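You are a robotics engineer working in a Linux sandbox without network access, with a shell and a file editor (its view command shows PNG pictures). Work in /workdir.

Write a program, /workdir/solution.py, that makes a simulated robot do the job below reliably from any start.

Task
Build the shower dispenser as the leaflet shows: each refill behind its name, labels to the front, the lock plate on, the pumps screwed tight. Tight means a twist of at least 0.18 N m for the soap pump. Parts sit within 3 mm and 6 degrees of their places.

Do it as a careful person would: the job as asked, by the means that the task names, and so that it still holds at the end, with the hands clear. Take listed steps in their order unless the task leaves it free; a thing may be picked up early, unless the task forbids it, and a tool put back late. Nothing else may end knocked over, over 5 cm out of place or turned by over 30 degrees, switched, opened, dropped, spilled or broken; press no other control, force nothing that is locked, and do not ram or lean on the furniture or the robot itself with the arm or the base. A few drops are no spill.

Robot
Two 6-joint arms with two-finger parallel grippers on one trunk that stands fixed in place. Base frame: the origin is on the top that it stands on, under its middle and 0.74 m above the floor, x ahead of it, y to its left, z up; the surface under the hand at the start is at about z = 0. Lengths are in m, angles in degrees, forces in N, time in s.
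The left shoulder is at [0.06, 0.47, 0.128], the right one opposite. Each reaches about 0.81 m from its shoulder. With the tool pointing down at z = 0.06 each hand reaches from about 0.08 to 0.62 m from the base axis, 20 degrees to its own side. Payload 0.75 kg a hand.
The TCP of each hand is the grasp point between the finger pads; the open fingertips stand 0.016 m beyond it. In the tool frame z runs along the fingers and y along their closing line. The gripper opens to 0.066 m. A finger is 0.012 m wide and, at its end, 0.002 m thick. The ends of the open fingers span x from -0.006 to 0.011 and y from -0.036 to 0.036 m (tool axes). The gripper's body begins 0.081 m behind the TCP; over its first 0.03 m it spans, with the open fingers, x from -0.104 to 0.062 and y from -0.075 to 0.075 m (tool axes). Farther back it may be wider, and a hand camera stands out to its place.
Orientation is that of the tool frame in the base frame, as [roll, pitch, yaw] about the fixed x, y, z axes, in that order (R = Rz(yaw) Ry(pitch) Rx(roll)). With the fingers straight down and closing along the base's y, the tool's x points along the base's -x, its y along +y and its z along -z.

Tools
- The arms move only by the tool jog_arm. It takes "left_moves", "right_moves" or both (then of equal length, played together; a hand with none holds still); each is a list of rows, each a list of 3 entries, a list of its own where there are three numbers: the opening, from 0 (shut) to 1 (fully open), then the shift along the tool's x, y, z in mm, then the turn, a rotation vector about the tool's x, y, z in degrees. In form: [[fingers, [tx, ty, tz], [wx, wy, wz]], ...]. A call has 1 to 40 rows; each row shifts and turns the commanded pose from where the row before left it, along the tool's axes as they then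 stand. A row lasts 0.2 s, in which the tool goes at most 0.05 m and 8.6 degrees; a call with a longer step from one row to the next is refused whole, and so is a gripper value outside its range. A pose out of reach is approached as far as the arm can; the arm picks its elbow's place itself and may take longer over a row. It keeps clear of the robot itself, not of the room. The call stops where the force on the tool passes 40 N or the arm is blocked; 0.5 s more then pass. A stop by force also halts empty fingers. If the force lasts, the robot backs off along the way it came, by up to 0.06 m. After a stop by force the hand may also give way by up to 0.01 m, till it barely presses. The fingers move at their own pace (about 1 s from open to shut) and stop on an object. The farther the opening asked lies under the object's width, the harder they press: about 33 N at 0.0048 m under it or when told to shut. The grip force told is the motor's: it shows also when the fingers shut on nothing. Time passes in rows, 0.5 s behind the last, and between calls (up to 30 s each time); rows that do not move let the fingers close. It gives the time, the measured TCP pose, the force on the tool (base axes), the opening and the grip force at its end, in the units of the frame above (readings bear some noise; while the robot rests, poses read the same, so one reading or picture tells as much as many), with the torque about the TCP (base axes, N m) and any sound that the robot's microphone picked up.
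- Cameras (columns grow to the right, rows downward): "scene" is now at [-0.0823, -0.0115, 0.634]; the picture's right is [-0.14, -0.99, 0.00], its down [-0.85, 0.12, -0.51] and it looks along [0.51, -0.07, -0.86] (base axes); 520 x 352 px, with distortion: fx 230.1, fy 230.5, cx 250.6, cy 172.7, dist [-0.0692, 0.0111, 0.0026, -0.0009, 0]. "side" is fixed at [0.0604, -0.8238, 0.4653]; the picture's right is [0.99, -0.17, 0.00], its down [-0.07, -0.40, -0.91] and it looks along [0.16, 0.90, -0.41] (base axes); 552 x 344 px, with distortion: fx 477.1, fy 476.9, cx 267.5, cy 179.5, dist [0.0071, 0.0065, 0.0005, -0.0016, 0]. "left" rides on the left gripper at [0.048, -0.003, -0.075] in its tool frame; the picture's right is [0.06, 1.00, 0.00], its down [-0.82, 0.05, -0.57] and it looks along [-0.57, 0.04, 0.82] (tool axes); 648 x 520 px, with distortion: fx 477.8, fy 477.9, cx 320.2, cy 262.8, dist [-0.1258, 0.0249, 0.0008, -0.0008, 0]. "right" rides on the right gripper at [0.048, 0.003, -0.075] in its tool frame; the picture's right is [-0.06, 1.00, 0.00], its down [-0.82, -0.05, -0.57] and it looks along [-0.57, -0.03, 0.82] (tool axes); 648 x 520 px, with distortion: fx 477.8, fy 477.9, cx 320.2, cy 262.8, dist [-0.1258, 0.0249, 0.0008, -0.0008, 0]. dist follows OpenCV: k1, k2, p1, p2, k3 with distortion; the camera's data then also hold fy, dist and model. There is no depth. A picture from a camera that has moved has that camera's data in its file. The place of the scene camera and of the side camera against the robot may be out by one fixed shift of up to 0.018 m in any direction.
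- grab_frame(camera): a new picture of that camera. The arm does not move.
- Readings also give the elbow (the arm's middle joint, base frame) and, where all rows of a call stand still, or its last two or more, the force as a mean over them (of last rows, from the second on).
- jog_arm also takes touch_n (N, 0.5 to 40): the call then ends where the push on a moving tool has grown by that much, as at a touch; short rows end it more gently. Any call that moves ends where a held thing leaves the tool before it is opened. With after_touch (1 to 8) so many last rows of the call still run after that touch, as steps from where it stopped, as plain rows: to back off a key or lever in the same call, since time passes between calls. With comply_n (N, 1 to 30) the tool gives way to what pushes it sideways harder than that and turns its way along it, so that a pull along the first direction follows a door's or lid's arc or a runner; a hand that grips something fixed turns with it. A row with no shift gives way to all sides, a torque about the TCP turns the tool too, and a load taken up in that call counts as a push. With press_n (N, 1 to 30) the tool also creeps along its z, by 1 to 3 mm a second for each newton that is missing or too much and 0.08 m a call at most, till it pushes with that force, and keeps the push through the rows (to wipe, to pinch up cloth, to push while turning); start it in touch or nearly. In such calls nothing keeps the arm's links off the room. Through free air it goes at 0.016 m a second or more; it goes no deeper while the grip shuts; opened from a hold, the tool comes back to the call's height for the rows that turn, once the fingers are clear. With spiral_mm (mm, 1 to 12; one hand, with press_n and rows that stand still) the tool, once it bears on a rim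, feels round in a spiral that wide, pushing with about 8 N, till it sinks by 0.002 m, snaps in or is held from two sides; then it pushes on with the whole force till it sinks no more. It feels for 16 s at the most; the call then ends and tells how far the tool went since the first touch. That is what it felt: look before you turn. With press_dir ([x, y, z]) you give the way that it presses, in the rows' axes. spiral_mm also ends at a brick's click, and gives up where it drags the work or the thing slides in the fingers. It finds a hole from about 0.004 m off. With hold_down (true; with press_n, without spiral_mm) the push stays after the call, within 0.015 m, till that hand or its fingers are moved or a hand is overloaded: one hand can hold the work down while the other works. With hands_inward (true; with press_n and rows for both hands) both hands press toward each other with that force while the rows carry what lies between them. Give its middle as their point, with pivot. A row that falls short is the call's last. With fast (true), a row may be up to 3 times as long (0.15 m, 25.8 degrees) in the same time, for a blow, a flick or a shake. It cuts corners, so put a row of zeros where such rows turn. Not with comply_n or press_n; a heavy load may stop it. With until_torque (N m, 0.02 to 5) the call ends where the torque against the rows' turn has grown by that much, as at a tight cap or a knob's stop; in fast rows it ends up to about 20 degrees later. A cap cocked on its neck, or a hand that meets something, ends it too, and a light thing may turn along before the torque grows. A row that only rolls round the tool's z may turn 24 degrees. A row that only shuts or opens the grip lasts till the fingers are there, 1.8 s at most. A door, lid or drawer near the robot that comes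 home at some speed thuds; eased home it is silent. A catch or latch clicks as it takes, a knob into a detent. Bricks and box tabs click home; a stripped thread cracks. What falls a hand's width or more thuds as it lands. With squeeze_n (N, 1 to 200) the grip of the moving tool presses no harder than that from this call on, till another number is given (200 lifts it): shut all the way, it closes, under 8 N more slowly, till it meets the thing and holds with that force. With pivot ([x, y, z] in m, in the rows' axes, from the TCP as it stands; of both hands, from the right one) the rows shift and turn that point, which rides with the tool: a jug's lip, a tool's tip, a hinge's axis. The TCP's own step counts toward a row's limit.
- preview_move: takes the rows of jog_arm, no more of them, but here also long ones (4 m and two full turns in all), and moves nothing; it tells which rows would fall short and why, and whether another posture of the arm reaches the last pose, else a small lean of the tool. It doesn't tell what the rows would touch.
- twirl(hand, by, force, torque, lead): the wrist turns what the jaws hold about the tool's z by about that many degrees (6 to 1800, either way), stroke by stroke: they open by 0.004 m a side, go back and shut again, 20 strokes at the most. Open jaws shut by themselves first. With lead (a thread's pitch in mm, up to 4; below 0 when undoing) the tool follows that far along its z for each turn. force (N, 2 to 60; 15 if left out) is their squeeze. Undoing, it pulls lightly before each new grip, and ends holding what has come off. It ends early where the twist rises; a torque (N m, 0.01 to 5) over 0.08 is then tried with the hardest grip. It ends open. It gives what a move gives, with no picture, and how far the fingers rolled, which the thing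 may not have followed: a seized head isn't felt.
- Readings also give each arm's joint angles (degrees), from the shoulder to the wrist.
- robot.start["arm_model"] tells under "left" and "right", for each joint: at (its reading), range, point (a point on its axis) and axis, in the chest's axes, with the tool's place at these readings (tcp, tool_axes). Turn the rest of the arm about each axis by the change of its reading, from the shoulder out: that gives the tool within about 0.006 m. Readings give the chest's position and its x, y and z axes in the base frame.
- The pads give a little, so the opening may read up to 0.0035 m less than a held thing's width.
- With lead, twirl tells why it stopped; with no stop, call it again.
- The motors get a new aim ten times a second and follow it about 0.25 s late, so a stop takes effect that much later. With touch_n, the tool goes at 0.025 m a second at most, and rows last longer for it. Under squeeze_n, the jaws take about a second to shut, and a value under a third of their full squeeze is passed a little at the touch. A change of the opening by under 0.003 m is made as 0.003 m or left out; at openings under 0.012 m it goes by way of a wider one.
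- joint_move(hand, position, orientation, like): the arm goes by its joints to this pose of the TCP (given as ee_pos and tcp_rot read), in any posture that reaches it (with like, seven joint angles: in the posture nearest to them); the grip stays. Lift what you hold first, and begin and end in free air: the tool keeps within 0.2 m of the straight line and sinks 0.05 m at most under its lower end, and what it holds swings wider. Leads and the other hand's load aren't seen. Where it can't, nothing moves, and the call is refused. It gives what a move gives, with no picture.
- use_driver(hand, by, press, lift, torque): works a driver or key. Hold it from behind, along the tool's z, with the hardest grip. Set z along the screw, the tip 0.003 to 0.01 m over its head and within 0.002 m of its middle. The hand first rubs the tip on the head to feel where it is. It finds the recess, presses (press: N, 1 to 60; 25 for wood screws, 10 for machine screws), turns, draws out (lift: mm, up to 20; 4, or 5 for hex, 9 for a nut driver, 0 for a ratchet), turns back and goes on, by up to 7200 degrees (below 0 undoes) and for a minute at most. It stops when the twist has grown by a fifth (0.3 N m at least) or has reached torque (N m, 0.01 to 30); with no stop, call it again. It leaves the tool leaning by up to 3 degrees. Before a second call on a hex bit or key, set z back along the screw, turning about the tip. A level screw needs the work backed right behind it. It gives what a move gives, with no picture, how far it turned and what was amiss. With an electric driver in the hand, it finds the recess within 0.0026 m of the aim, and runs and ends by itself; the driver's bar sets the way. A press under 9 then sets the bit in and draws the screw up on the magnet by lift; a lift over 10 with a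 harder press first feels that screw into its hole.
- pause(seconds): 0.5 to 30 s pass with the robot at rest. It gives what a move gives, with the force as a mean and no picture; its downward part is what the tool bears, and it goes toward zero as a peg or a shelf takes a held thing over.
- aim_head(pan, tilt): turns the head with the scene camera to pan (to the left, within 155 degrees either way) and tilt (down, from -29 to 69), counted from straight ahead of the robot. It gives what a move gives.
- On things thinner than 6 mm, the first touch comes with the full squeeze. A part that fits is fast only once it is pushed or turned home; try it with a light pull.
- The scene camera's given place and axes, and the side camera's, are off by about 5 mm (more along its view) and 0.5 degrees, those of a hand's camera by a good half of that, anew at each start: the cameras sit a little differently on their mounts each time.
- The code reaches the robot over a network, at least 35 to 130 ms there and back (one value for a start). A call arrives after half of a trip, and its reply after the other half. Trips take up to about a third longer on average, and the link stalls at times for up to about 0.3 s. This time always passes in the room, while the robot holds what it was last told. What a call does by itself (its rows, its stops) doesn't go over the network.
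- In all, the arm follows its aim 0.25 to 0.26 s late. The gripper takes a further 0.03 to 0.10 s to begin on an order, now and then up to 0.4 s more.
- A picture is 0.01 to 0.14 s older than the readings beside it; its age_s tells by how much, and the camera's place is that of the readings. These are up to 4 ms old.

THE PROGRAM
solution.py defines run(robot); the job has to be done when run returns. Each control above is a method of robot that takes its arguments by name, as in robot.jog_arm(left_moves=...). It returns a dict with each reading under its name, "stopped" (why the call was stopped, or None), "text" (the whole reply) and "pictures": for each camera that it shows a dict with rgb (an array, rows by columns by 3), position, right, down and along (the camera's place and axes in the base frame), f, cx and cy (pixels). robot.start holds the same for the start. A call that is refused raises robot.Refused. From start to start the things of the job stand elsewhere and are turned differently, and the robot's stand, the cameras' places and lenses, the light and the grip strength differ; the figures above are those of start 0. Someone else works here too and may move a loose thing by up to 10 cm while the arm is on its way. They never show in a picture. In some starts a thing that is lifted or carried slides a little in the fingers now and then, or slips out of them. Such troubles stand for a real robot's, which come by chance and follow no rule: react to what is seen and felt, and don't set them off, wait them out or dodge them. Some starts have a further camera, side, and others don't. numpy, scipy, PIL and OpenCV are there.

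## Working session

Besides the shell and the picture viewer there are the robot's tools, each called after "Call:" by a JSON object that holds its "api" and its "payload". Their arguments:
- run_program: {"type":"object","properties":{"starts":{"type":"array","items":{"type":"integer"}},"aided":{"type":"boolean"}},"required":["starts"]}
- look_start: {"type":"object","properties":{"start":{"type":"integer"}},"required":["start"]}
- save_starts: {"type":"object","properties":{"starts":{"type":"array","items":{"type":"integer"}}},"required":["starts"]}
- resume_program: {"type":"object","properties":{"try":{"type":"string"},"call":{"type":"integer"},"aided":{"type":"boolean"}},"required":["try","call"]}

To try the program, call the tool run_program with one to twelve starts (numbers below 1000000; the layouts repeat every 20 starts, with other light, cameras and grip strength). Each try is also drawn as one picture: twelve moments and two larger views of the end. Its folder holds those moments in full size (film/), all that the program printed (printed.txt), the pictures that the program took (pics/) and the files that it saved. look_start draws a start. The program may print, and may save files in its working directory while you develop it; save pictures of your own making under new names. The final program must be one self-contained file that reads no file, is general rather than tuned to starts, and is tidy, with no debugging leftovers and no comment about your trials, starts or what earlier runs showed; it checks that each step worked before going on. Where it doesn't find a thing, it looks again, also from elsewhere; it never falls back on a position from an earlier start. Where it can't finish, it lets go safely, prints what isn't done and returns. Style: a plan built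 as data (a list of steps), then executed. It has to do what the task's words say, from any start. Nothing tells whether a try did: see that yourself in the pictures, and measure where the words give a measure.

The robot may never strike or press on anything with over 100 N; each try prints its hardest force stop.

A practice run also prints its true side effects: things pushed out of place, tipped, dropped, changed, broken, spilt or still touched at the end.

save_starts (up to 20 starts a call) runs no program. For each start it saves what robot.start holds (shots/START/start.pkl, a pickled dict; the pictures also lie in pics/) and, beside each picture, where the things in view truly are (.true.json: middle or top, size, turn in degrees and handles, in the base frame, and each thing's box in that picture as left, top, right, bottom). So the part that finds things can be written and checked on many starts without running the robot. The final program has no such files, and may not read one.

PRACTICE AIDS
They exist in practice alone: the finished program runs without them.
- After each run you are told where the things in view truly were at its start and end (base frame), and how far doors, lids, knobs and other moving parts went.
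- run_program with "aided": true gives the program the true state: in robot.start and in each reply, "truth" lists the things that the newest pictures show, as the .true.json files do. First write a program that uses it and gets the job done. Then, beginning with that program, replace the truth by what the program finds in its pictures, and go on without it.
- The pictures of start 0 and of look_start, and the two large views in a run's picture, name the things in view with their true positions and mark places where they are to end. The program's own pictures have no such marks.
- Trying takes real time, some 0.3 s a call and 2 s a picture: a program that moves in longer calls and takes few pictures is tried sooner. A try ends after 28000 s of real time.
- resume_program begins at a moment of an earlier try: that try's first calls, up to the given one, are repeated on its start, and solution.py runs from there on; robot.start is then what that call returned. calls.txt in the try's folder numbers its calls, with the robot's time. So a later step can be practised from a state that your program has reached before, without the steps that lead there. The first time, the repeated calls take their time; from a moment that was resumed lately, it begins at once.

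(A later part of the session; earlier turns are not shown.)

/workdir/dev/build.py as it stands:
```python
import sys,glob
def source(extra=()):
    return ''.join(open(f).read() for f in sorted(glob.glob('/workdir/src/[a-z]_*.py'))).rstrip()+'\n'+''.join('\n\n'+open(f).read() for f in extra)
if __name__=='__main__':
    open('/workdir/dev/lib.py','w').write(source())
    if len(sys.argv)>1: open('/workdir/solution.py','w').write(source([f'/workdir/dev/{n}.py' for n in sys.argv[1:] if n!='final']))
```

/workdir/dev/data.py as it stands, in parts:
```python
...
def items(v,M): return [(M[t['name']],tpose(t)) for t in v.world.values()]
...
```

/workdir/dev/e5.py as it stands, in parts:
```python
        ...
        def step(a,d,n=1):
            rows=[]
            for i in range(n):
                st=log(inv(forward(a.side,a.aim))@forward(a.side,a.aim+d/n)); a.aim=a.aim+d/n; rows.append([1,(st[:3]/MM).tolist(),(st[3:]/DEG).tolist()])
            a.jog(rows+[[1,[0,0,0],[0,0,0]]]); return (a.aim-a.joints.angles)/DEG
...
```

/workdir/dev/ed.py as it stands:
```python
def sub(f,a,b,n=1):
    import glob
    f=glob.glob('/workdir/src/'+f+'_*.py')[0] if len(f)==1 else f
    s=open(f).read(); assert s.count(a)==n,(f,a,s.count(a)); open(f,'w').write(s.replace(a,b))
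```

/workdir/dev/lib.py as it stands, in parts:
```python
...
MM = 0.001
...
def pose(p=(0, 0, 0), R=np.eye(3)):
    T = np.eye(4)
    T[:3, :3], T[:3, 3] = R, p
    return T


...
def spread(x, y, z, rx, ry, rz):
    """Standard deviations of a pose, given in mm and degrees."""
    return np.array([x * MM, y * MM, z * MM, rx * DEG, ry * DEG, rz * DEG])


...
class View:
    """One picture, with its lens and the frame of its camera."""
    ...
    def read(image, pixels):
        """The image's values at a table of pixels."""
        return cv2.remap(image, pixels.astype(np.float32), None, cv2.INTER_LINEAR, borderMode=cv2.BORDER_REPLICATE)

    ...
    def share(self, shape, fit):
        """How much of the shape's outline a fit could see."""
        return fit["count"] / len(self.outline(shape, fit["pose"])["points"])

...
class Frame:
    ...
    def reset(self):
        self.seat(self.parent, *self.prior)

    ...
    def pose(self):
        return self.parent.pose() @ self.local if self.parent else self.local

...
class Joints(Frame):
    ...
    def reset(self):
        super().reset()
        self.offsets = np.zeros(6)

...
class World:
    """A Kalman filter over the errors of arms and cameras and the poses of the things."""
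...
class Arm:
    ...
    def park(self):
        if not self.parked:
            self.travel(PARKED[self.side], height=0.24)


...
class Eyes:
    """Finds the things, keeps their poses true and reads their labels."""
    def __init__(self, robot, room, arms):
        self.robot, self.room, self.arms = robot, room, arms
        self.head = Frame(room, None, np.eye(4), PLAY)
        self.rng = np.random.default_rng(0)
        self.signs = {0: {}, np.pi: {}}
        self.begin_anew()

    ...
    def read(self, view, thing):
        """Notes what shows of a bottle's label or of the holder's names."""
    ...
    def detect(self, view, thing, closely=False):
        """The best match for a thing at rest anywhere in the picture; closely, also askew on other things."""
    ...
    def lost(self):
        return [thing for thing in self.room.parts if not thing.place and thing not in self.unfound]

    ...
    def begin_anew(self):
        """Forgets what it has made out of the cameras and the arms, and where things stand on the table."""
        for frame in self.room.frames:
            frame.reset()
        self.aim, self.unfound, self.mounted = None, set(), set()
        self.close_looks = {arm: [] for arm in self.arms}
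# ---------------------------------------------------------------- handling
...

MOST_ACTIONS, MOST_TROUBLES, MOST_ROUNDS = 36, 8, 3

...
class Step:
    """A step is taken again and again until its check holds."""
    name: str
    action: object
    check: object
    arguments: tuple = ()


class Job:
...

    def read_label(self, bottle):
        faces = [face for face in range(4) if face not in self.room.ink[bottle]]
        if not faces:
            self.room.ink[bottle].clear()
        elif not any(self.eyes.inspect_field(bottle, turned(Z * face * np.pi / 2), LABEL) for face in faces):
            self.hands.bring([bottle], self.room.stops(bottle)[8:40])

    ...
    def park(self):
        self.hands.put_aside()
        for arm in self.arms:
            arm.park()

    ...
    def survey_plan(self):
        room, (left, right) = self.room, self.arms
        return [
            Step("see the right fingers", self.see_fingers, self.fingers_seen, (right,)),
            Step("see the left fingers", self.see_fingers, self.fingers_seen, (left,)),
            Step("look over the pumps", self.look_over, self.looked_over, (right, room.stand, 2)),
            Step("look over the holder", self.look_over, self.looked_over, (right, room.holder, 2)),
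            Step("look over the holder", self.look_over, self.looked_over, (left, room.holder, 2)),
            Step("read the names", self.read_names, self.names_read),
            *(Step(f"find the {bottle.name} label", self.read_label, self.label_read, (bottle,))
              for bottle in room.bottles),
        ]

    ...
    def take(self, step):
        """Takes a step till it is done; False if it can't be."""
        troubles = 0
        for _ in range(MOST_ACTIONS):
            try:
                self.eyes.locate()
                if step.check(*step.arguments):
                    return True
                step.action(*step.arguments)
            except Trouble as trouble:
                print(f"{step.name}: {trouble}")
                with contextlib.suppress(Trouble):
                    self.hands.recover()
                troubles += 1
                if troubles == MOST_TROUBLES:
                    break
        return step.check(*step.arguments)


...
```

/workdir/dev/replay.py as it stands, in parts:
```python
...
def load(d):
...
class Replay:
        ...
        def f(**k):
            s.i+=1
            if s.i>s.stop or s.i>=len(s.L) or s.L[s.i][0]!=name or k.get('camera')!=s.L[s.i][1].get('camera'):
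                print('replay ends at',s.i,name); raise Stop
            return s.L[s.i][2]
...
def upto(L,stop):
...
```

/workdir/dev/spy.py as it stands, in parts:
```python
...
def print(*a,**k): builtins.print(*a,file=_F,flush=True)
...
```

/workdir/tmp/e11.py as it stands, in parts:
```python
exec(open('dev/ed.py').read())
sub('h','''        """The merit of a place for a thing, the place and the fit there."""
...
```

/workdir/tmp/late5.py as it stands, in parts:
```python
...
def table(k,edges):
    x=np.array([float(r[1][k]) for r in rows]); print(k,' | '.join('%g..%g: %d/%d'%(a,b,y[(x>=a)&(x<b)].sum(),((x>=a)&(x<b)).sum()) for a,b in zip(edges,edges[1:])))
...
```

```bash
cd /workdir; cat runs/0[234]*/spy.txt runs/036*/printed.txt | grep -E "^(see the (right|left) fingers|look over|read the names|find the)[a-z ]*:" | sed 's/shampoo\|conditioner\|body wash/B/g' | sort | uniq -c | sort -rn; grep -E "^(see the (right|left) fingers|look over|read the names|find the)[a-z ]*:" runs/0[34]*/spy.txt runs/036*/printed.txt | cut -c1-140 | head -40; cat src/g_arm.py
```

```text
     16 look over the holder: the holder is not where it was
      8 look over the pumps: row 1 steps farther than a row can; nothing moved
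      3 find the B label: the B is not where it was
      2 read the names: the names can't be read
      2 read the names: the holder is not where it was
runs/031_start175/spy.txt:look over the holder: the holder is not where it was
runs/031_start185/spy.txt:look over the holder: the holder is not where it was
runs/033_start214/spy.txt:read the names: the names can't be read
runs/033_start223/spy.txt:look over the holder: the holder is not where it was
runs/033_start225/spy.txt:look over the holder: the holder is not where it was
runs/037_start313/spy.txt:look over the holder: the holder is not where it was
runs/040_start369/spy.txt:read the names: the holder is not where it was
runs/040_start369/spy.txt:find the shampoo label: the shampoo is not where it was
runs/040_start369/spy.txt:find the shampoo label: the body wash is not where it was
runs/040_start369/spy.txt:find the shampoo label: the conditioner is not where it was
runs/036_start310/printed.txt:read the names: the names can't be read
# ---------------------------------------------------------------- moving an arm

FULL_OPENING = 0.066
MOST_ROWS, ROW = 40, (42, 7.8)
SLACK = DEG * np.array([0.25, 0.5, 0.38, 0.17, 0.12, 0.27])
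LEAST_TURN = DEG * np.array([0.04, 0.08, 0.08, 0.15, 0.12, 0.2])
PARKED = {side: pose((0.33, 0.39 * k, 0.28)) @ turned(Z * -15 * k * DEG) @ DOWN
          for side, k in (("left", 1), ("right", -1))}


class Trouble(Exception):
    """What keeps a step from going on."""


def tool_reading(reply, side):
    roll, pitch, yaw = DEG * np.array(reply[side + "_tcp_rot"])
    return pose(reply[side + "_ee_pos"], rot(Z * yaw) @ rot(Y * pitch) @ rot(X * roll))


class Arm:
    """Moves one arm to true poses, allowing for the sag and the friction of its joints."""

    def __init__(self, robot, world, side):
        self.robot, self.world, self.side = robot, world, side
        self.mount = inv(tool_reading(robot.start, side)) @ picture_pose(robot.start["pictures"][side])
        self.joints = Joints(world, side)
        self.tool = Frame(world, self.joints, np.eye(4), PLAY)
        self.camera = Frame(world, self.tool, self.mount, spread(3.5, 3.5, 3.5, 0.3, 0.3, 0.3))
        self.grip, self.sag, self.parked, self.other = 1.0, np.zeros(6), False, None
        self.width, self.doubts, self.unreached = 0, 0, []
        self.note(robot.start)
        self.restart()

    def note(self, reply):
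        self.reply = reply
        self.opening = reply[self.side + "_opening"]
        self.joints.angles = inverse(self.side, tool_reading(reply, self.side))
        self.tool.seat(self.joints, np.eye(4), PLAY)

    def restart(self):
        """After a stop, the robot aims at where it stands."""
        self.aim, self.sense = self.joints.angles.copy(), np.zeros(6)

    def pose(self):
        return self.tool.pose()

    def view(self):
        picture = self.robot.grab_frame(camera=self.side)["pictures"][self.side]
        self.joints.angles = inverse(self.side, picture_pose(picture) @ inv(self.mount))
        self.tool.seat(self.joints, np.eye(4), PLAY)
        return View(picture, self.camera)

    def load(self):
        return next((thing for thing in self.world.things() if thing.parent is self.tool), None)

    def gripping(self):
        """Whether the fingers press, and stand as far apart as the thing that they were shut on is wide."""
        pressing = self.reply[self.side + "_finger_force"] > 5
        return pressing and abs(self.opening - self.width) < min(0.005, 0.75 * self.width)

    def carried(self):
        return self.load() and (self.load(), self.load().local)

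    def balls(self):
        return arm_balls(self.side, [self.pose()], self.opening)[0]

    def wrench(self):
        return [np.array(self.reply[self.side + key]) for key in ("_ft_force", "_ft_torque")]

    def steps(self, aims):
        """The tool's shift (mm) and turn (degrees) from each of these joint angles to the next."""
        poses = [forward(self.side, q) for q in aims]
        return np.array([log(inv(a) @ b).reshape(2, 3) / [[MM], [DEG]] for a, b in itertools.pairwise(poses)])

    def jog(self, aims, **options):
        """Aims at these joint angles in turn; only a stop on the torque asked for is no trouble."""
        way = [self.aim]
        for aim in aims:
            splits = (np.linspace(way[-1], aim, count) for count in itertools.count(2))
            way += list(next(split for split in splits if (np.linalg.norm(self.steps(split), axis=2) < ROW).all())[1:])
        for first in range(0, len(way) - 1, MOST_ROWS):
            part = way[first:first + MOST_ROWS + 1]
            rows = [[self.grip, *step] for step in self.steps(part).round(6).tolist()]
            try:
                self.note(self.robot.jog_arm(**{self.side + "_moves": rows}, **options))
            except self.robot.Refused as refusal:
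                raise Trouble(refusal) from None
            self.aim, load = part[-1], self.load()
            stop = self.reply["stopped"] or ("out of reach" in self.reply["text"] and "the arm fell short")
            if stop:
                self.restart()
            if load and self.grip == 0 and not self.gripping():
                load.lose()
                raise Trouble(f"the {load.name} slipped out of the fingers")
            if stop and "torque" not in stop:
                raise Trouble(stop)
            if stop:
                break

    def aims_for(self, waypoints):
        """The joint angles to aim at so as to pass through these readings."""
        last, aims = self.joints.angles, [self.aim]
        for q in waypoints:
            moving = abs(q - last) > LEAST_TURN
            self.sense = np.where(moving, np.sign(q - last), self.sense)
            last = np.where(moving, q, last)
            aims.append(np.where(moving, q + self.sag + self.sense * SLACK, aims[-1]))
        return aims[1:]

    def follow(self, waypoints, free=True, **options):
        """Goes through joint readings. In free air it learns the sag from where it ends."""
        ways, aims = abs(np.array(waypoints) - self.joints.angles), self.aims_for(waypoints)
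        self.jog(aims + aims[-1:], **options)
        if free:
            gain = (ways > LEAST_TURN).any(0) * (0.9 if ways[-1].max() > 10 * DEG else 0.6)
            self.sag += gain * (self.aim - self.joints.angles - self.sense * SLACK - self.sag)

    def go(self, poses, **options):
        self.follow([self.joints.angles_for(T) for T in poses], **options)

    def straight(self, goal, step=0.012, **options):
        start = self.joints.pose()
        way = log(inv(start) @ goal)
        count = int(max(np.linalg.norm(way[:3]) / step, np.linalg.norm(way[3:]) / (5 * DEG))) + 1
        self.go([start @ exp(way * (i + 1) / count) for i in range(count)], **options)

    def miss(self, goal, point):
        """How far a point of the tool is from where it would be at the goal."""
        return apply(goal, point) - apply(self.joints.pose(), point)

    def settle(self, goal, point=PAD, tolerance=1.2 * MM, tries=6):
        """Brings a point of the tool to its place; the wrist is left alone while it is nearly right."""
        for _ in range(tries):
            q = self.joints.angles_for(goal)
            calm = (abs(q - self.joints.angles) < 0.6 * DEG) & (np.arange(6) > 2)
            if calm[3:].all() and np.linalg.norm(self.miss(goal, point) * (1, 1, 0.5)) < tolerance:
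                break
            q[calm] = self.joints.angles[calm]
            T, axes, points = chain(self.side, q + self.joints.offsets)
            lever = np.cross(axes, apply(T, point) - points)[:3].T
            error = apply(inv(self.joints.footing()) @ goal, point) - apply(T, point)
            q[:3] += np.linalg.solve(lever.T @ lever + 1e-4 * np.eye(3), lever.T @ error)
            self.follow([q])

        grip = float(np.clip(opening / FULL_OPENING, 0, 1))
        if grip != self.grip:
            self.grip = grip
            self.jog([self.aim] * 2)

    def open_wide(self):
        self.set_grip(FULL_OPENING)

    def way_to(self, goal, height=0):
        return route(self, self.pose(), goal, self.opening, self.carried(), height)

    def travel(self, goal, height=0):
        """Goes to a pose round all that is in the way, once the other arm has made room."""
        legs = self.way_to(goal, height)
        if legs is None:
            raise Trouble("no clear way was found")
        if goal is not PARKED[self.side]:
            self.other.park()
        self.parked = goal is PARKED[self.side]
        for leg in legs:
            if abs(leg - self.joints.angles).max() > DEG or leg is legs[-1]:
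                self.follow(leg)

    def park(self):
        if not self.parked:
            self.travel(PARKED[self.side], height=0.24)
```

```bash
cd /workdir; sed -n 13,40p runs/033_start214/spy.txt | cut -c1-220; echo; cat runs/036_start310/printed.txt | cut -c1-200; sed -n 1,60p runs/036_start310/calls.txt | cut -c1-80 | awk '{print $1,$2,$3,$4}' | tr '\n' ';'
```

```text
#5 t=8 cpu=34 STEP see the left fingers
#6 t=8 cpu=34 STEP look over the pumps
#8   see holde 0.94 *pump  0.90{1.4 -0.9 -0.0 0.9 t0/0} pump 0.90 pump 0.92 pump 0.75
#10   see pump 0.90 pump 0.85 *pump  0.78{1.8 -0.8 0.0 0.7 t0/0} pump 0.79 holde 0.88
#10 t=46 cpu=38 STEP look over the holder
#12   see *holde 0.85{1.8 -1.2 -0.1 -0.2 t0/0} body  0.70
#14   see *holde 0.88{1.6 -1.4 -0.1 -0.2 t0/0}
#14 t=50 cpu=39 STEP look over the holder
#19   see *holde 0.79{1.9 -3.4 -0.0 -0.4 t0/0} pump 0.88 pump 0.92 lock  0.93
#21   see *holde 0.80{1.4 -2.2 -0.0 -0.4 t0/0}
#21 t=66 cpu=42 STEP read the names
#24   see *holde 0.67{1.5 -2.1 -0.0 -0.4 t0/0} pump  0.42 lock  0.87
read the names: the names can't be read
#31   see *holde 0.97{1.5 -2.1 -0.0 -0.3 t0/0} lock  0.94
#31 t=85 cpu=43 STEP find the shampoo label
#33   see *shamp 0.85{2.5 0.1 -0.0 -0.9 t0/0} body  0.71 condi 0.77 holde 0.85
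#38   see *shamp 0.83{2.6 -0.7 -0.0 -1.4 t0/0} holde 0.84
#38 t=101 cpu=44 STEP find the body wash label
#40   see lock  0.89 holde 0.63 *body  0.83{2.2 -1.4 0.0 -1.6 t0/0} shamp 0.75 condi 0.90
#42   see holde 0.73 *body  0.83{2.2 -2.6 0.0 -1.1 t0/0} lock  0.85 shamp 0.89 condi 0.75
#42 t=106 cpu=45 STEP find the conditioner label
#44   see *condi 0.82{1.7 -1.6 0.0 -0.7 t0/0} body  0.78
 signs {0: {-80: 'shampoo', 0: 'conditioner', 80: 'body wash'}, 3.141592653589793: {}} ink {'shampoo': {0: [0.0], 3: [0.0], 1: [0.0], 2: [1.0]}, 'body wash': {0: [0.0], 1: [0.0], 2: [0.0]}, 'conditioner': {1: [0.00999999
#44 t=111 cpu=45 STEP put the body wash behind its name
#44  pick body wash left tilt 0
#49   see *body  0.79{2.1 -2.6 -0.0 -1.0 t0/0} shamp 0.87 condi 0.85 holde 0.48
#52   see *body  0.77{2.0 -2.5 -0.0 -1.0 t0/0} shamp 0.86 holde 0.42
#56   see *body  0.91{0.6 -4.2 1.0 -0.1 t1/1} holde 0.63 condi 0.82 shamp 0.84

read the names: the names can't be read
The shampoo pump is screwed on by 745 degrees, with 0.50 N m.
The conditioner pump is screwed on by 727 degrees, with 0.33 N m.
The body wash pump is screwed on by 728 degrees, with 0.33 N m.
The dispenser is built.
1 4.4 s jog_arm;2 5.6 s jog_arm;3 8.9 s jog_arm;4 9.9 s jog_arm;5 10.9 s aim_head;6 11.0 s grab_frame;7 42.4 s aim_head;8 42.4 s grab_frame;9 48.5 s grab_frame;10 48.7 s grab_frame;11 50.9 s jog_arm;12 50.9 s grab_frame;13 57.1 s jog_arm;14 57.2 s grab_frame;15 60.1 s jog_arm;16 60.2 s grab_frame;17 62.2 s jog_arm;18 62.2 s grab_frame;19 64.2 s jog_arm;20 68.8 s jog_arm;21 69.7 s jog_arm;22 75.1 s jog_arm;23 75.1 s grab_frame;24 78.5 s jog_arm;25 78.5 s grab_frame;26 85.0 s jog_arm;27 88.6 s jog_arm;28 88.6 s grab_frame;29 90.8 s jog_arm;30 92.5 s jog_arm;31 96.1 s jog_arm;32 97.0 s jog_arm;33 98.4 s aim_head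;34 98.5 s grab_frame;35 107.2 s jog_arm;36 107.2 s grab_frame;37 109.6 s jog_arm;38 109.6 s grab_frame;39 115.0 s jog_arm;40 115.3 s grab_frame;41 118.0 s jog_arm;42 124.2 s jog_arm;43 125.2 s jog_arm;44 131.1 s jog_arm;45 131.1 s grab_frame;46 134.5 s jog_arm;47 134.5 s grab_frame;48 137.9 s jog_arm;49 137.9 s grab_frame;50 140.0 s jog_arm;51 145.3 s jog_arm;52 146.5 s jog_arm;53 146.5 s grab_frame;54 148.2 s jog_arm;55 151.3 s jog_arm;56 152.3 s jog_arm;57 152.3 s grab_frame;58 154.3 s jog_arm;59 158.3 s jog_arm;60 159.6 s jog_arm;
```

```bash
cd /workdir; cat src/f_plan.py
```

```text
# ---------------------------------------------------------------- finding grasps and routes

WIDTH = {"bottle": 0.0478, "neck": 0.0208, "plate": 0.0414, "bridge": 0.057, "pump": 0.0308, "tube": 0.006}
FINGERTIP = np.array([0.004, 0, 0.016, 1])
FINGER_END = FINGERTIP[:3] - 0.002 * Z
# Ways to grip a thing: the cost, the point (x, z) of the thing, the point of the fingers, the azimuths, the most tilt.
GRIPS = {
    "bottle": [(0, (0, 0.078), PAD, range(0, 360, 90), 130), (1.5, (0, 0.055), PAD, range(0, 360, 90), 130),
               (4, (0, 0.025), PAD, range(0, 360, 90), 140), (5, (0, 0.111), PAD, range(0, 360, 15), 130)],
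    "plate": [(0, (0, 0.003), PAD - 0.005 * Z, (0, 180), 40), (1, (0, 0.006), PAD, (0, 180), 40),
              (1.5, (0, 0.0035), FINGER_END, (0, 180), 40),
              *((4 + 20 * abs(x), (x, 0.0035), FINGER_END, (0, 180), 50) for x in np.linspace(-0.12, 0.12, 6)),
              *((6, (x, 0.0035), FINGER_END, (90, 270), 30) for x in (-0.04, 0.04))],
    "pump": [(0, (0, COLLAR), PAD, range(0, 360, 15), 130),
             *((cost, (0, z), PAD, range(0, 360, 15), 140) for cost, z in ((4, 0.063), (5, 0.038), (6, 0.012)))],
}
AWKWARD = 4
SPARE = 0.018
WRIST_REACH = 0.592
ROOMY = 0.025
DETOURS = ((0, 0), (0, 0.28), (0.15, 0), (-0.15, 0), (0, 0.34))
STROKE_STEP = 7.5


def link_balls(side, q):
    """Balls along the upper arm, round its cranked end and along the forearm."""
    _, axes, (shoulder, _, elbow, wrist, _, _) = chain(side, q)
    corner = shoulder + rot(axes[1] * q[1]) @ (UPPER_ARM[2] * Z)
    centres = np.r_[np.linspace(shoulder, corner, 9)[4:], np.linspace(elbow, wrist, 9)]
    return np.c_[centres, np.full(len(centres), 0.034)]


def moved_balls(T, balls):
    return np.c_[apply(T, balls[:, :3]), balls[:, 3]]


def arm_balls(side, poses, opening, carried=None):
    """For each pose of the tool, balls that fill the arm and what it carries (a thing and its pose in the hand)."""
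    hand = np.r_[finger_balls(opening), HAND_BALLS]
    if carried:
        hand = np.r_[hand, moved_balls(carried[1], CARRIED_BALLS[carried[0].kind])]
    return np.array([np.r_[moved_balls(T, hand), link_balls(side, inverse(side, T))] for T in poses])


def clearance(arm, poses, opening, carried=None, ignore=()):
    """For each pose of the tool, the least gap between the arm with what it carries and the room."""
    balls = arm_balls(arm.side, poses, opening, carried)
    points, radii = balls[..., :3], balls[..., 3]
    gaps = np.minimum(points[..., 2] - radii, 0.08)
    for thing in arm.world.things():
        if thing not in ignore and not thing.rides_on(arm.tool) and not (carried and thing is carried[0]):
            local = apply(inv(thing.pose()), points)
            near = thing.shape.near(local, 0.08)
            if near.any():
                gaps[near] = np.minimum(gaps[near], thing.shape.distance(local[near]) - radii[near])
    return gaps.min(1)


def joint_room(arm, poses, limits=JOINT_RANGE):
    return min(room_in_joints(arm.joints.angles_for(T), limits) for T in poses)


def sweep(side, start, goal, turns=0):
    """Poses from start to goal: the wrist swings round the shoulder, the tool turns about the vertical."""
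    ends = []
    for T in (start, goal):
        x, y, z = T[:3, 3] - WRIST_TO_TCP * T[:3, 2] - SHOULDER[side]
        ends.append(np.array([np.arctan2(y, x), np.hypot(x, y), z]))
    yaw = heading(goal[:3, :3] @ start[:3, :3].T)
    lean = rotvec(rot(-Z * yaw) @ goal[:3, :3] @ start[:3, :3].T)
    yaw += 2 * np.pi * turns
    way = ends[1] - ends[0]
    length = np.linalg.norm(way * (max(ends[0][1], ends[1][1]) + 0.1, 1, 1))
    count = int(max(length / 0.025, np.hypot(yaw, 1.5 * np.linalg.norm(lean)) / (7 * DEG))) + 1
    poses = []
    for share in np.arange(1, count + 1) / count:
        azimuth, out, height = ends[0] + share * way
        R = rot(Z * yaw * share) @ rot(lean * share) @ start[:3, :3]
        wrist = SHOULDER[side] + (out * np.cos(azimuth), out * np.sin(azimuth), height)
        poses.append(pose(wrist + WRIST_TO_TCP * R[:, 2], R))
    return poses


def overhead(side, T, height, swing=0, stretch=0):
    """The pose T brought up to a height and swung round the shoulder, the wrist so far out but within reach."""
    T = raised(T, max(height - T[2, 3], 0))
    wrist = T[:3, 3] - WRIST_TO_TCP * T[:3, 2] - SHOULDER[side]
    out = np.clip(np.hypot(*wrist[:2]), stretch, np.sqrt(max(WRIST_REACH ** 2 - wrist[2] ** 2, 0.04)))
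    shift = rot(Z * swing) @ unit(wrist * (1, 1, 0)) * out - wrist * (1, 1, 0)
    return pose(shift) @ T


def backed(arm, T, distance=0.05):
    """The tool drawn back along its axis, and leant toward the shoulder where that is out of reach."""
    T = T @ pose(-distance * Z)
    axis = np.cross(Z, unit((SHOULDER[arm.side] - T[:3, 3]) * (1, 1, 0)))
    leans = [about(apply(T, PAD), axis * lean * DEG) @ T for lean in range(0, 9, 2)]
    return next((lean for lean in leans if arm.joints.angles_for(lean)[2] > 31 * DEG), leans[-1])


def route(arm, start, goal, opening, carried=None, height=0):
    """Legs of joint angles that lead from start to goal, at least that high and clear of everything, or None."""
    if joint_room(arm, [goal], JOINT_STOPS) < 0:
        return None
    ends, routes = clearance(arm, [start, goal], opening, carried), []
    for (swing, stretch), rise in itertools.product(DETOURS, (None, 0, 0.04, 0.08, 0.12, 0.17)):
        stops = [start, goal]
        if rise is not None:
            level = max(start[2, 3], goal[2, 3], height) + rise
            stops[1:1] = [overhead(arm.side, start, level, 0, stretch), overhead(arm.side, goal, level, swing, stretch)]
        elif swing or stretch or min(start[2, 3], goal[2, 3]) < height:
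            continue
        for turns in (0, 1, -1):
            legs = [sweep(arm.side, a, b, turns * (i == len(stops) // 2 - 1))
                    for i, (a, b) in enumerate(itertools.pairwise(stops))]
            angles = np.array([arm.joints.angles_for(T) for T in sum(legs, [start])])
            if room_in_joints(angles) > -20 * DEG and abs(np.diff(angles, axis=0)).max() < 30 * DEG:
                break
        else:
            continue
        angles = np.clip(angles[1:], *JOINT_STOPS.T)
        legs = np.split(angles, np.cumsum([len(leg) for leg in legs[:-1]], dtype=int))
        poses = [arm.joints.pose_at(q) for q in angles]
        gaps = clearance(arm, poses, opening, carried)
        eased = [np.linalg.norm([T[:3, 3] - end[:3, 3] for T in poses], axis=1) * 0.2 + gap - 0.002
                 for end, gap in zip((start, goal), ends)]
        margin = np.where(gaps < np.minimum(*eased), gaps, np.inf).min()
        if margin >= ROOMY:
            return legs
        if margin > min(0.004, min(ends) - 0.002):
            routes.append((sum(shortfall(gap, ROOMY) ** 2 for gap in gaps), legs))
    return next((legs for _, legs in cheapest(routes)), None)


def grasp_at(point, azimuth, tilt, pad=PAD):
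    """The tool's pose that has the pads on a point, turned about z and tilted about the closing line."""
    return pose(point) @ turned(Z * azimuth * DEG) @ DOWN @ turned(Y * tilt * DEG) @ pose(-pad)


def clears_spout(grasp):
    fingers = np.vstack([finger_balls(WIDTH["pump"] + more) for more in (0, SPARE / 2, SPARE)])
    return (SPOUT.distance(apply(grasp, fingers[:, :3])) - fingers[:, 3]).min() > 0.005


def width_at(thing, grasp):
    """How wide a thing is where it is gripped; a plate's bridge lies between two of its holes."""
    height = grasp[2, :3] @ PAD + grasp[2, 3]
    part = {"bottle": height > 0.1 and "neck", "plate": abs(grasp[0, 1]) > 0.7 and "bridge",
            "pump": height < 0.072 and "tube"}[thing.kind]
    return WIDTH[part or thing.kind]


@functools.cache
def grasps(kind):
    """The tool's possible poses in a thing's frame, each after its cost; some tilts hide a pump's tube."""
    choices = [(cost + 0.5 * (kind == "pump" and tilt < -20), grasp_at((x, 0, z), azimuth, tilt, pad))
               for cost, (x, z), pad, azimuths, most in GRIPS[kind]
               for azimuth in azimuths for tilt in range(-most, most + 1, 10)
               if cost < AWKWARD or kind == "plate" or abs(tilt) > 30]
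    return [(cost, grasp) for cost, grasp in choices if kind != "pump" or clears_spout(grasp)]


def shortfall(value, ample):
    return max(1 - value / ample, 0) ** 2


def holds(choices, thing, T, depth, turn=0):
    """Those choices (cost, arm, grasp, ...) by which a thing at the pose T can be taken or set down.

    A choice costs more if the arm can't turn the thing on from there by so many degrees.
    """
    for cost, arm, grasp, *more in choices:
        P, opening = T @ grasp, width_at(thing, grasp) + SPARE
        lean, lowest_tip = angle_between(P[:3, 2], -Z), P[2] @ FINGERTIP - abs(P[2, 1]) * opening / 2
        if lean < 65 * DEG and lowest_tip > -0.003 and joint_room(arm, [P]) > 2 * DEG:
            poses = [P, raised(P, depth + HOVER), backed(arm, P, 0.025), backed(arm, P)]
            room = joint_room(arm, poses)
            gap = clearance(arm, poses, opening, ignore=(thing,)).min() if room > 2 * DEG else -1
            if gap > -0.004:
                cost += turn and joint_room(arm, [backed(arm, T @ turned(-Z * turn * DEG) @ grasp)]) < 2 * DEG
                cost += 1.5 * sum(np.less(apart(P, goal), (0.02, 25 * DEG)).all() for goal in arm.unreached)
                yield cost + lean ** 2 + shortfall(room, 20 * DEG) + shortfall(gap, 0.008), arm, grasp, *more


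def plan_move(arms, thing, places, stops=()):
    """The cost, arm, grasp and place of the best move to one of the places; None if there is none.

    With stops, the move leads to one of them from which a second move gets to one of the places;
    only such a first move may use an awkward grasp.
    """
    choices = [(cost + 0.2 * arm.parked, arm, grasp) for arm in arms for cost, grasp in grasps(thing.kind)]
    handy = [choice for choice in choices if choice[0] < AWKWARD]
    holder = next((arm for arm in arms if thing.parent is arm.tool), None)
    taken = ([(0, holder, inv(thing.local))] if holder
             else cheapest(holds(choices if stops else handy, thing, thing.pose(), thing.place.depth)))

    def moves_to(goals, among, count=None):
        found = ((cost + place.cost, *how, place) for place in goals
                 for cost, *how in holds(among, thing, place.pose(), place.depth, place.turn))
        return cheapest(itertools.islice(found, count))

    def passable(arm, grasp, place, source=None):
        start = source.hover() if source else raised(thing.pose(), 0 if holder else thing.place.depth + HOVER)
        return route(arm, start @ grasp, place.hover() @ grasp, width_at(thing, grasp), (thing, inv(grasp)))

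    @functools.cache
    def leads_on(stop):
        return stop not in onward or any(passable(*move[1:]) for move in onward[stop][:3])

    moves, onward = [] if stops else moves_to(places, taken), {}
    if stops and taken:
        given = cheapest(move for choice in handy for move in moves_to(places, [choice], 1))
        for stop in stops[:400]:
            if places:
                onward[stop] = moves_to([stop], given, 6)
            for then in onward.get(stop, [(0,)])[:1]:
                moves += [(move[0] + then[0], *move[1:]) for move in moves_to([stop], taken, 8)[:2]]
            if len(moves) >= 30:
                break
    first, again = itertools.tee(move for move in cheapest(moves, 25) if passable(*move[1:]))
    return next((move for move in first if leads_on(move[3])), None) or next(again, None)


def upright_at(pump):
    """The frame that stands upright under a pump's collar and is turned as the pump is."""
    return pose(apply(pump.pose(), COLLAR * Z) - COLLAR * Z) @ turned(Z * heading(pump.pose()))


def plan_stroke(arms, pump, wanted, slip=0):
    """The arm, the grasp and the clockwise degrees of the best stroke; the fingers may slip by so much."""
    T, count, strokes = upright_at(pump), int(360 / STROKE_STEP), []
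    sense, wanted = np.sign(wanted), abs(wanted)
    for arm, tilt in itertools.product(arms, range(-40, 41, 10)):
        ring = [grasp_at(COLLAR * Z, -sense * i * STROKE_STEP, tilt) for i in range(count)]
        rooms = np.array([joint_room(arm, [T @ grasp, backed(arm, T @ grasp)]) for grasp in ring])
        fine, gaps = rooms > 3 * DEG, np.zeros(count)
        if not fine.any():
            continue
        poses = [P for grasp in itertools.compress(ring, fine) for P in (T @ grasp, backed(arm, T @ grasp, 0.025))]
        gaps[fine] = clearance(arm, poses, WIDTH["pump"] + SPARE, ignore=(pump,)).reshape(-1, 2).min(1)
        fine &= gaps > 0.002
        clear = np.array([clears_spout(grasp) for grasp in ring])
        for first in np.flatnonzero(fine):
            if np.roll(clear, -first)[:int(slip / STROKE_STEP) + 1].all():
                steps = min(np.roll(fine, -first).argmin(), int(np.ceil(wanted / STROKE_STEP)) + 1)
                turn = min((steps - 1) * STROKE_STEP, wanted)
                strain = (shortfall(np.roll(rooms, -first)[:steps].min(), 15 * DEG)
                          + shortfall(np.roll(gaps, -first)[:steps].min(), 0.008))
                aside = abs(np.cos(first * STROKE_STEP * DEG + slip * DEG / 2))
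                cost = 1.5 * abs(tilt) + 30 * (arm.parked + strain + aside) - turn
                strokes.append((cost, arm, ring[first], sense * turn))
    return next((stroke[1:] for stroke in cheapest(strokes) if abs(stroke[3]) >= min(wanted, 30)), None)


def vantages(arm, point, facing, rng, distances=(0.19, 0.28)):
    """Poses of the tool, after their costs, whose camera looks at a point, from the side it faces if given."""
    for _ in range(500):
        lean = rot(X * rng.normal(0, 15 * DEG)) @ rot(Y * rng.uniform(-45 * DEG, 20 * DEG))
        R = rot(Z * rng.uniform(-np.pi, np.pi)) @ DOWN[:3, :3] @ lean
        sight = R @ rot(-Y * rng.uniform(17, 28 if facing is None else 40) * DEG) @ Z
        if facing is None or dot(sight, facing) < -0.5:
            T = pose(point - rng.uniform(*distances) * sight - R @ arm.camera.local[:3, 3], R)
            angles = arm.joints.angles_for(T)
            if room_in_joints(angles) > 6 * DEG:
                way = abs(angles - arm.joints.angles).max() / np.pi + arm.parked
                yield way + (angle_between(R[:, 2], -Z) / (60 * DEG)) ** 2 + rng.uniform(0, 0.5), arm, T
```

```bash
cd /workdir; export OMP_NUM_THREADS=1; sed -n 19,30p runs/031_start185/spy.txt | cut -c1-150; cat > tmp/l21.py <<'E'
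import sys
exec(open('/workdir/dev/replay.py').read())
L=load(sys.argv[1]); n=int(sys.argv[2])
job=upto(L,n); room=job.room; e=job.eyes
i=next(i for i in range(n,len(L)) if L[i][0]=='grab_frame' and L[i][1]['camera']=='scene')
print('scene picture at',i, 'holder',room.holder.pose()[:3,3]/MM, room.holder.place is not None)
view=View(L[i][2]['pictures']['scene'],e.head)
fit=room.fit(view,room.holder,spread(3,3,1,.5,.5,1)); print('glance fit',fit['score'],view.share(room.holder.shape,fit))
m,_,best=e.detect(view,room.holder); print(m,best['score'],(e.head.pose()@best['pose'])[:3,3]/MM)
E
LIB=031 python tmp/l21.py 031_start185 26 & LIB=040 python tmp/l21.py 040_start369 28; wait
```

```text
#18   see *holde 0.48{-30.8 -73.9 -0.0 0.6 t0/0} shamp 0.85 lock  0.99
#18 t=60 cpu=41 STEP look over the holder
#23   see lock  0.98 *holde 0.47{-25.9 -73.1 -0.0 0.3 t0/0} pump 0.82 pump 0.88 pump  0.56
#25   see *holde 0.49{-25.8 -74.7 0.0 0.2 t0/0} pump  0.56 pump 0.91 lock  0.95
#27   see *holde 0.40{-25.4 -74.9 -0.0 0.2 t0/0} pump 0.85 pump  0.47 pump 0.87 pump 0.80 lock  0.98
#29   see *holde 0.33{-25.5 -74.9 0.0 0.2 t0/0} pump 0.71 lock  0.97 pump 0.84 pump 0.80 pump  0.47
look over the holder: the holder is not where it was
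#34   detect holder 0.90 (None, array([240.83,  70.8 ,  70.49]), '', 0)
#36   see *holde 0.87{0.4 1.3 0.1 0.2 t0/0}
#36 t=104 cpu=52 STEP read the names
#38   see *holde 0.66{0.6 1.4 0.1 0.2 t0/0} lock  0.83
#38 t=110 cpu=52 STEP find the shampoo label
replay ends at 29 jog_arm
scene picture at 37 holder [354.6   42.22   0.2 ] True
glance fit 0.16788194357975444 1.0
0.884077225767477 0.884077225767477 [406.46 -11.36   3.16]
replay ends at 27 grab_frame
scene picture at 34 holder [216.22  -5.63   0.02] True
glance fit 0.5349975007726226 1.0
0.9032936533432043 0.9032936533432043 [239.92  70.92   0.66]
```

```bash
cd /workdir; export OMP_NUM_THREADS=1; cat > tmp/l22.py <<'E'
import sys
exec(open('/workdir/dev/replay.py').read())
L=load(sys.argv[1]); out={}
g=Eyes.glance; f=World.fit; on=[0]
def fit(s,view,thing,*a,**k):
    o=f(s,view,thing,*a,**k)
    if on[0] and o and a and view.share(thing.shape,o)>.5: out.setdefault(thing.kind,[]).append(round(float(o['score']),2))
    return o
def glance(s):
    on[0]=1
    try: g(s)
    finally: on[0]=0
World.fit=fit; Eyes.glance=glance
job=upto(L,1e9)
for k,v in out.items(): print(sys.argv[1],k,v if k in('holder','stand') else (len(v),min(v),np.median(v)))
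E
(LIB=038 python tmp/l22.py 038_start341; LIB=038 python tmp/l22.py 038_start345) > tmp/o1.txt & (LIB=038 python tmp/l22.py 038_start344; LIB=038 python tmp/l22.py 038_start348) > tmp/o2.txt; wait; grep -v screwed tmp/o1.txt tmp/o2.txt -h | cut -c1-200
```

```text
The dispenser is built.
038_start341 leaflet (14, 0.98, np.float64(0.99))
038_start341 holder [0.9, 0.9, 0.9, 0.88, 0.89, 0.84, 0.79, 0.8, 0.79, 0.79, 0.79, 0.8, 0.8, 0.82]
038_start341 stand [0.73, 0.73, 0.72, 0.72, 0.73, 0.73, 0.74, 0.74, 0.76, 0.71, 0.83, 0.77, 0.79, 0.8, 0.81, 0.83]
038_start341 bottle (11, 0.75, np.float64(0.76))
038_start341 plate (9, 0.61, np.float64(0.69))
put the shampoo behind its name: the shampoo slipped out of the fingers
put the shampoo behind its name: the shampoo slipped out of the fingers
The dispenser is built.
038_start345 leaflet (18, 0.97, np.float64(0.98))
038_start345 holder [0.87, 0.88, 0.87, 0.87, 0.87, 0.8, 0.88, 0.8, 0.86, 0.88, 0.8, 0.82, 0.77, 0.79, 0.82, 0.8, 0.84, 0.82]
038_start345 stand [0.86, 0.86, 0.87, 0.87, 0.86, 0.87, 0.86, 0.86, 0.86, 0.86, 0.86, 0.86, 0.87, 0.88, 0.87, 0.87, 0.89]
038_start345 bottle (17, 0.75, np.float64(0.81))
038_start345 plate (11, 0.85, np.float64(0.87))
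The dispenser is built.
038_start344 leaflet (7, 0.98, np.float64(0.99))
038_start344 holder [0.83, 0.76, 0.8, 0.75, 0.78, 0.72, 0.73, 0.71, 0.72, 0.71, 0.71, 0.72, 0.7, 0.73, 0.71]
038_start344 stand [0.78, 0.78, 0.78, 0.78, 0.78, 0.78, 0.77, 0.78, 0.78, 0.8, 0.79, 0.81, 0.8, 0.85, 0.84, 0.89]
038_start344 bottle (5, 0.75, np.float64(0.8))
038_start344 plate (7, 0.73, np.float64(0.8))
The dispenser is built.
038_start348 leaflet (16, 0.97, np.float64(0.98))
038_start348 holder [0.82, 0.78, 0.81, 0.75, 0.79, 0.74, 0.75, 0.73, 0.72, 0.76, 0.71, 0.73, 0.73, 0.73]
038_start348 stand [0.83, 0.84, 0.84, 0.83, 0.84, 0.83, 0.84, 0.84, 0.83, 0.82, 0.84, 0.83, 0.89, 0.87, 0.88]
038_start348 bottle (7, 0.79, np.float64(0.82))
038_start348 plate (7, 0.74, np.float64(0.77))
```

```bash
cd /workdir; cp -r src tmp/src040; cat dev/ed.py; cat > tmp/e41.py <<'E'
exec(open('dev/ed.py').read())
sub('h','''        self.rng = np.random.default_rng(0)
        self.signs = {0: {}, np.pi: {}}
''','''        self.rng = np.random.default_rng(0)
''')
sub('h','''        """Forgets what it has made out of the cameras and the arms, and where things stand on the table."""
        for frame in self.room.frames:
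            frame.reset()
        self.aim, self.unfound, self.mounted = None, set(), set()
''','''        """Forgets what it has made out of the cameras, the arms and an empty holder, and where things stand."""
        for frame in self.room.frames:
            frame.reset()
        if not any(bottle.parent for bottle in self.room.bottles):
            self.room.front, self.signs = None, {0: {}, np.pi: {}}
        self.aim, self.unfound, self.mounted, self.confirmed = None, set(), set(), False
''')
sub('j','MOST_ROUNDS = 36, 8, 3','MOST_ROUNDS = 36, 8, 4')
sub('j','''    arguments: tuple = ()
''','''    arguments: tuple = ()
    gauging: bool = False  # what it measures is void if a thing is moved meanwhile
''')
sub('j','''    def read_label(self, bottle):
''','''    def confirm(self):
        self.park()
        self.eyes.glance()
        self.eyes.confirmed = True

    def confirmed(self):
        return self.eyes.confirmed

    def read_label(self, bottle):
''')
sub('j','''            Step("look over the pumps", self.look_over, self.looked_over, (right, room.stand, 2)),
            Step("look over the holder", self.look_over, self.looked_over, (right, room.holder, 2)),
            Step("look over the holder", self.look_over, self.looked_over, (left, room.holder, 2)),
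            Step("read the names", self.read_names, self.names_read),
''','''            Step("look over the pumps", self.look_over, self.looked_over, (right, room.stand, 2), gauging=True),
            Step("look over the holder", self.look_over, self.looked_over, (right, room.holder, 2), gauging=True),
            Step("look over the holder", self.look_over, self.looked_over, (left, room.holder, 2), gauging=True),
            Step("read the names", self.read_names, self.names_read, gauging=True),
            Step("see that nothing was moved meanwhile", self.confirm, self.confirmed, gauging=True),
''')
sub('j','''                if troubles == MOST_TROUBLES:
''','''                if troubles == MOST_TROUBLES or (step.gauging and self.eyes.lost()):
''')
E
python tmp/e41.py; diff -r tmp/src040 src | grep -c '^[<>]'
```

```text
def sub(f,a,b,n=1):
    import glob
    f=glob.glob('/workdir/src/'+f+'_*.py')[0] if len(f)==1 else f
    s=open(f).read(); assert s.count(a)==n,(f,a,s.count(a)); open(f,'w').write(s.replace(a,b))
29
```

```bash
cd /workdir; python dev/build.py dbg spy; cp solution.py dev/old/041.py; awk 'length>120' dev/lib.py | wc -l; python -c "import ast;ast.parse(open('solution.py').read())"; tail -5 solution.py | cut -c1-100; cat dev/sm.py | head -40
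```

```text
0
    except Exception: traceback.print_exc(file=_F); builtins.print('CRASH')
    finally:
        _R.save(False); print('END calls',len(_R.log),'cpu %.0f'%time.process_time()); _F.close(); b
spy(Hands,'unscrew',lambda o,s,b:print(_n(),'  UNSCREWED %.0f'%s.screwed(b)),lambda s,b:print(_n(),'
spy(Hands,'end_stroke',lambda o,s,a,b,f:f<0 and print(_n(),'  undo stroke %.0f -> %.0f guess %.0f'%(
# compact summary of spy logs: python dev/sm.py 019 [v]
import sys,glob,re
for d in sorted(glob.glob('/workdir/runs/'+sys.argv[1]+'*')):
    print('==',d.split('/')[-1]); out=[]; low=[]
    for l in open(d+'/spy.txt'):
        l=l.rstrip(); n=l.split()[0] if l.strip() else ''
        if '  see' in l:
            for m in re.finditer(r'\*(\S+) +(-?\d\.\d\d)',l):
                if float(m[2])<.47: low.append(f'{n}{m[1]}{m[2]}')
        elif 'STEP' in l:
            if len(sys.argv)>2 and not 'see the' in l: out.append('\n'+n+' '+l.split('STEP')[1].strip()[:24]+':')
        elif ' pick ' in l: w=l.split(); out.append(f'{"" if len(sys.argv)>2 else chr(10)+n+" "}{w[2][:4]}-{w[-3][0]}{w[-1]}')
        elif ' set_down ' in l: out.append('>'+l.split(' on ')[1][:4])
        elif ' lowered ' in l: out.append('%.0f'%float(l.split('[')[1].split()[2]))
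        elif ' stroke ' in l:
            m=re.search(r"\['(.).*now (\S+) guess (\S+).*tight (\S+) (\[.*\])",l); t=eval(m[5])
            out.append(f'{m[1]}{m[2]}'+(f'({min(t):.2f}..{t[-1]:.2f},max{max(t):.2f})' if t else '')+'T'*(m[4]=='True'))
        elif ' vague ' in l: out.append('v'+l.split()[-1][:3])
        elif l.endswith('peek'): out.append('P')
        elif 'detect' in l:
            if int(n[1:])>12: out.append('D:'+l.split('detect')[1].split('(')[0].strip())
        elif any(k in l for k in ('picked','lower from','  set [',' signs')): pass
        else: out.append('!'+l.strip()[:110]+'!')
    print(' '.join(out)); print('low:',' '.join(low))
```

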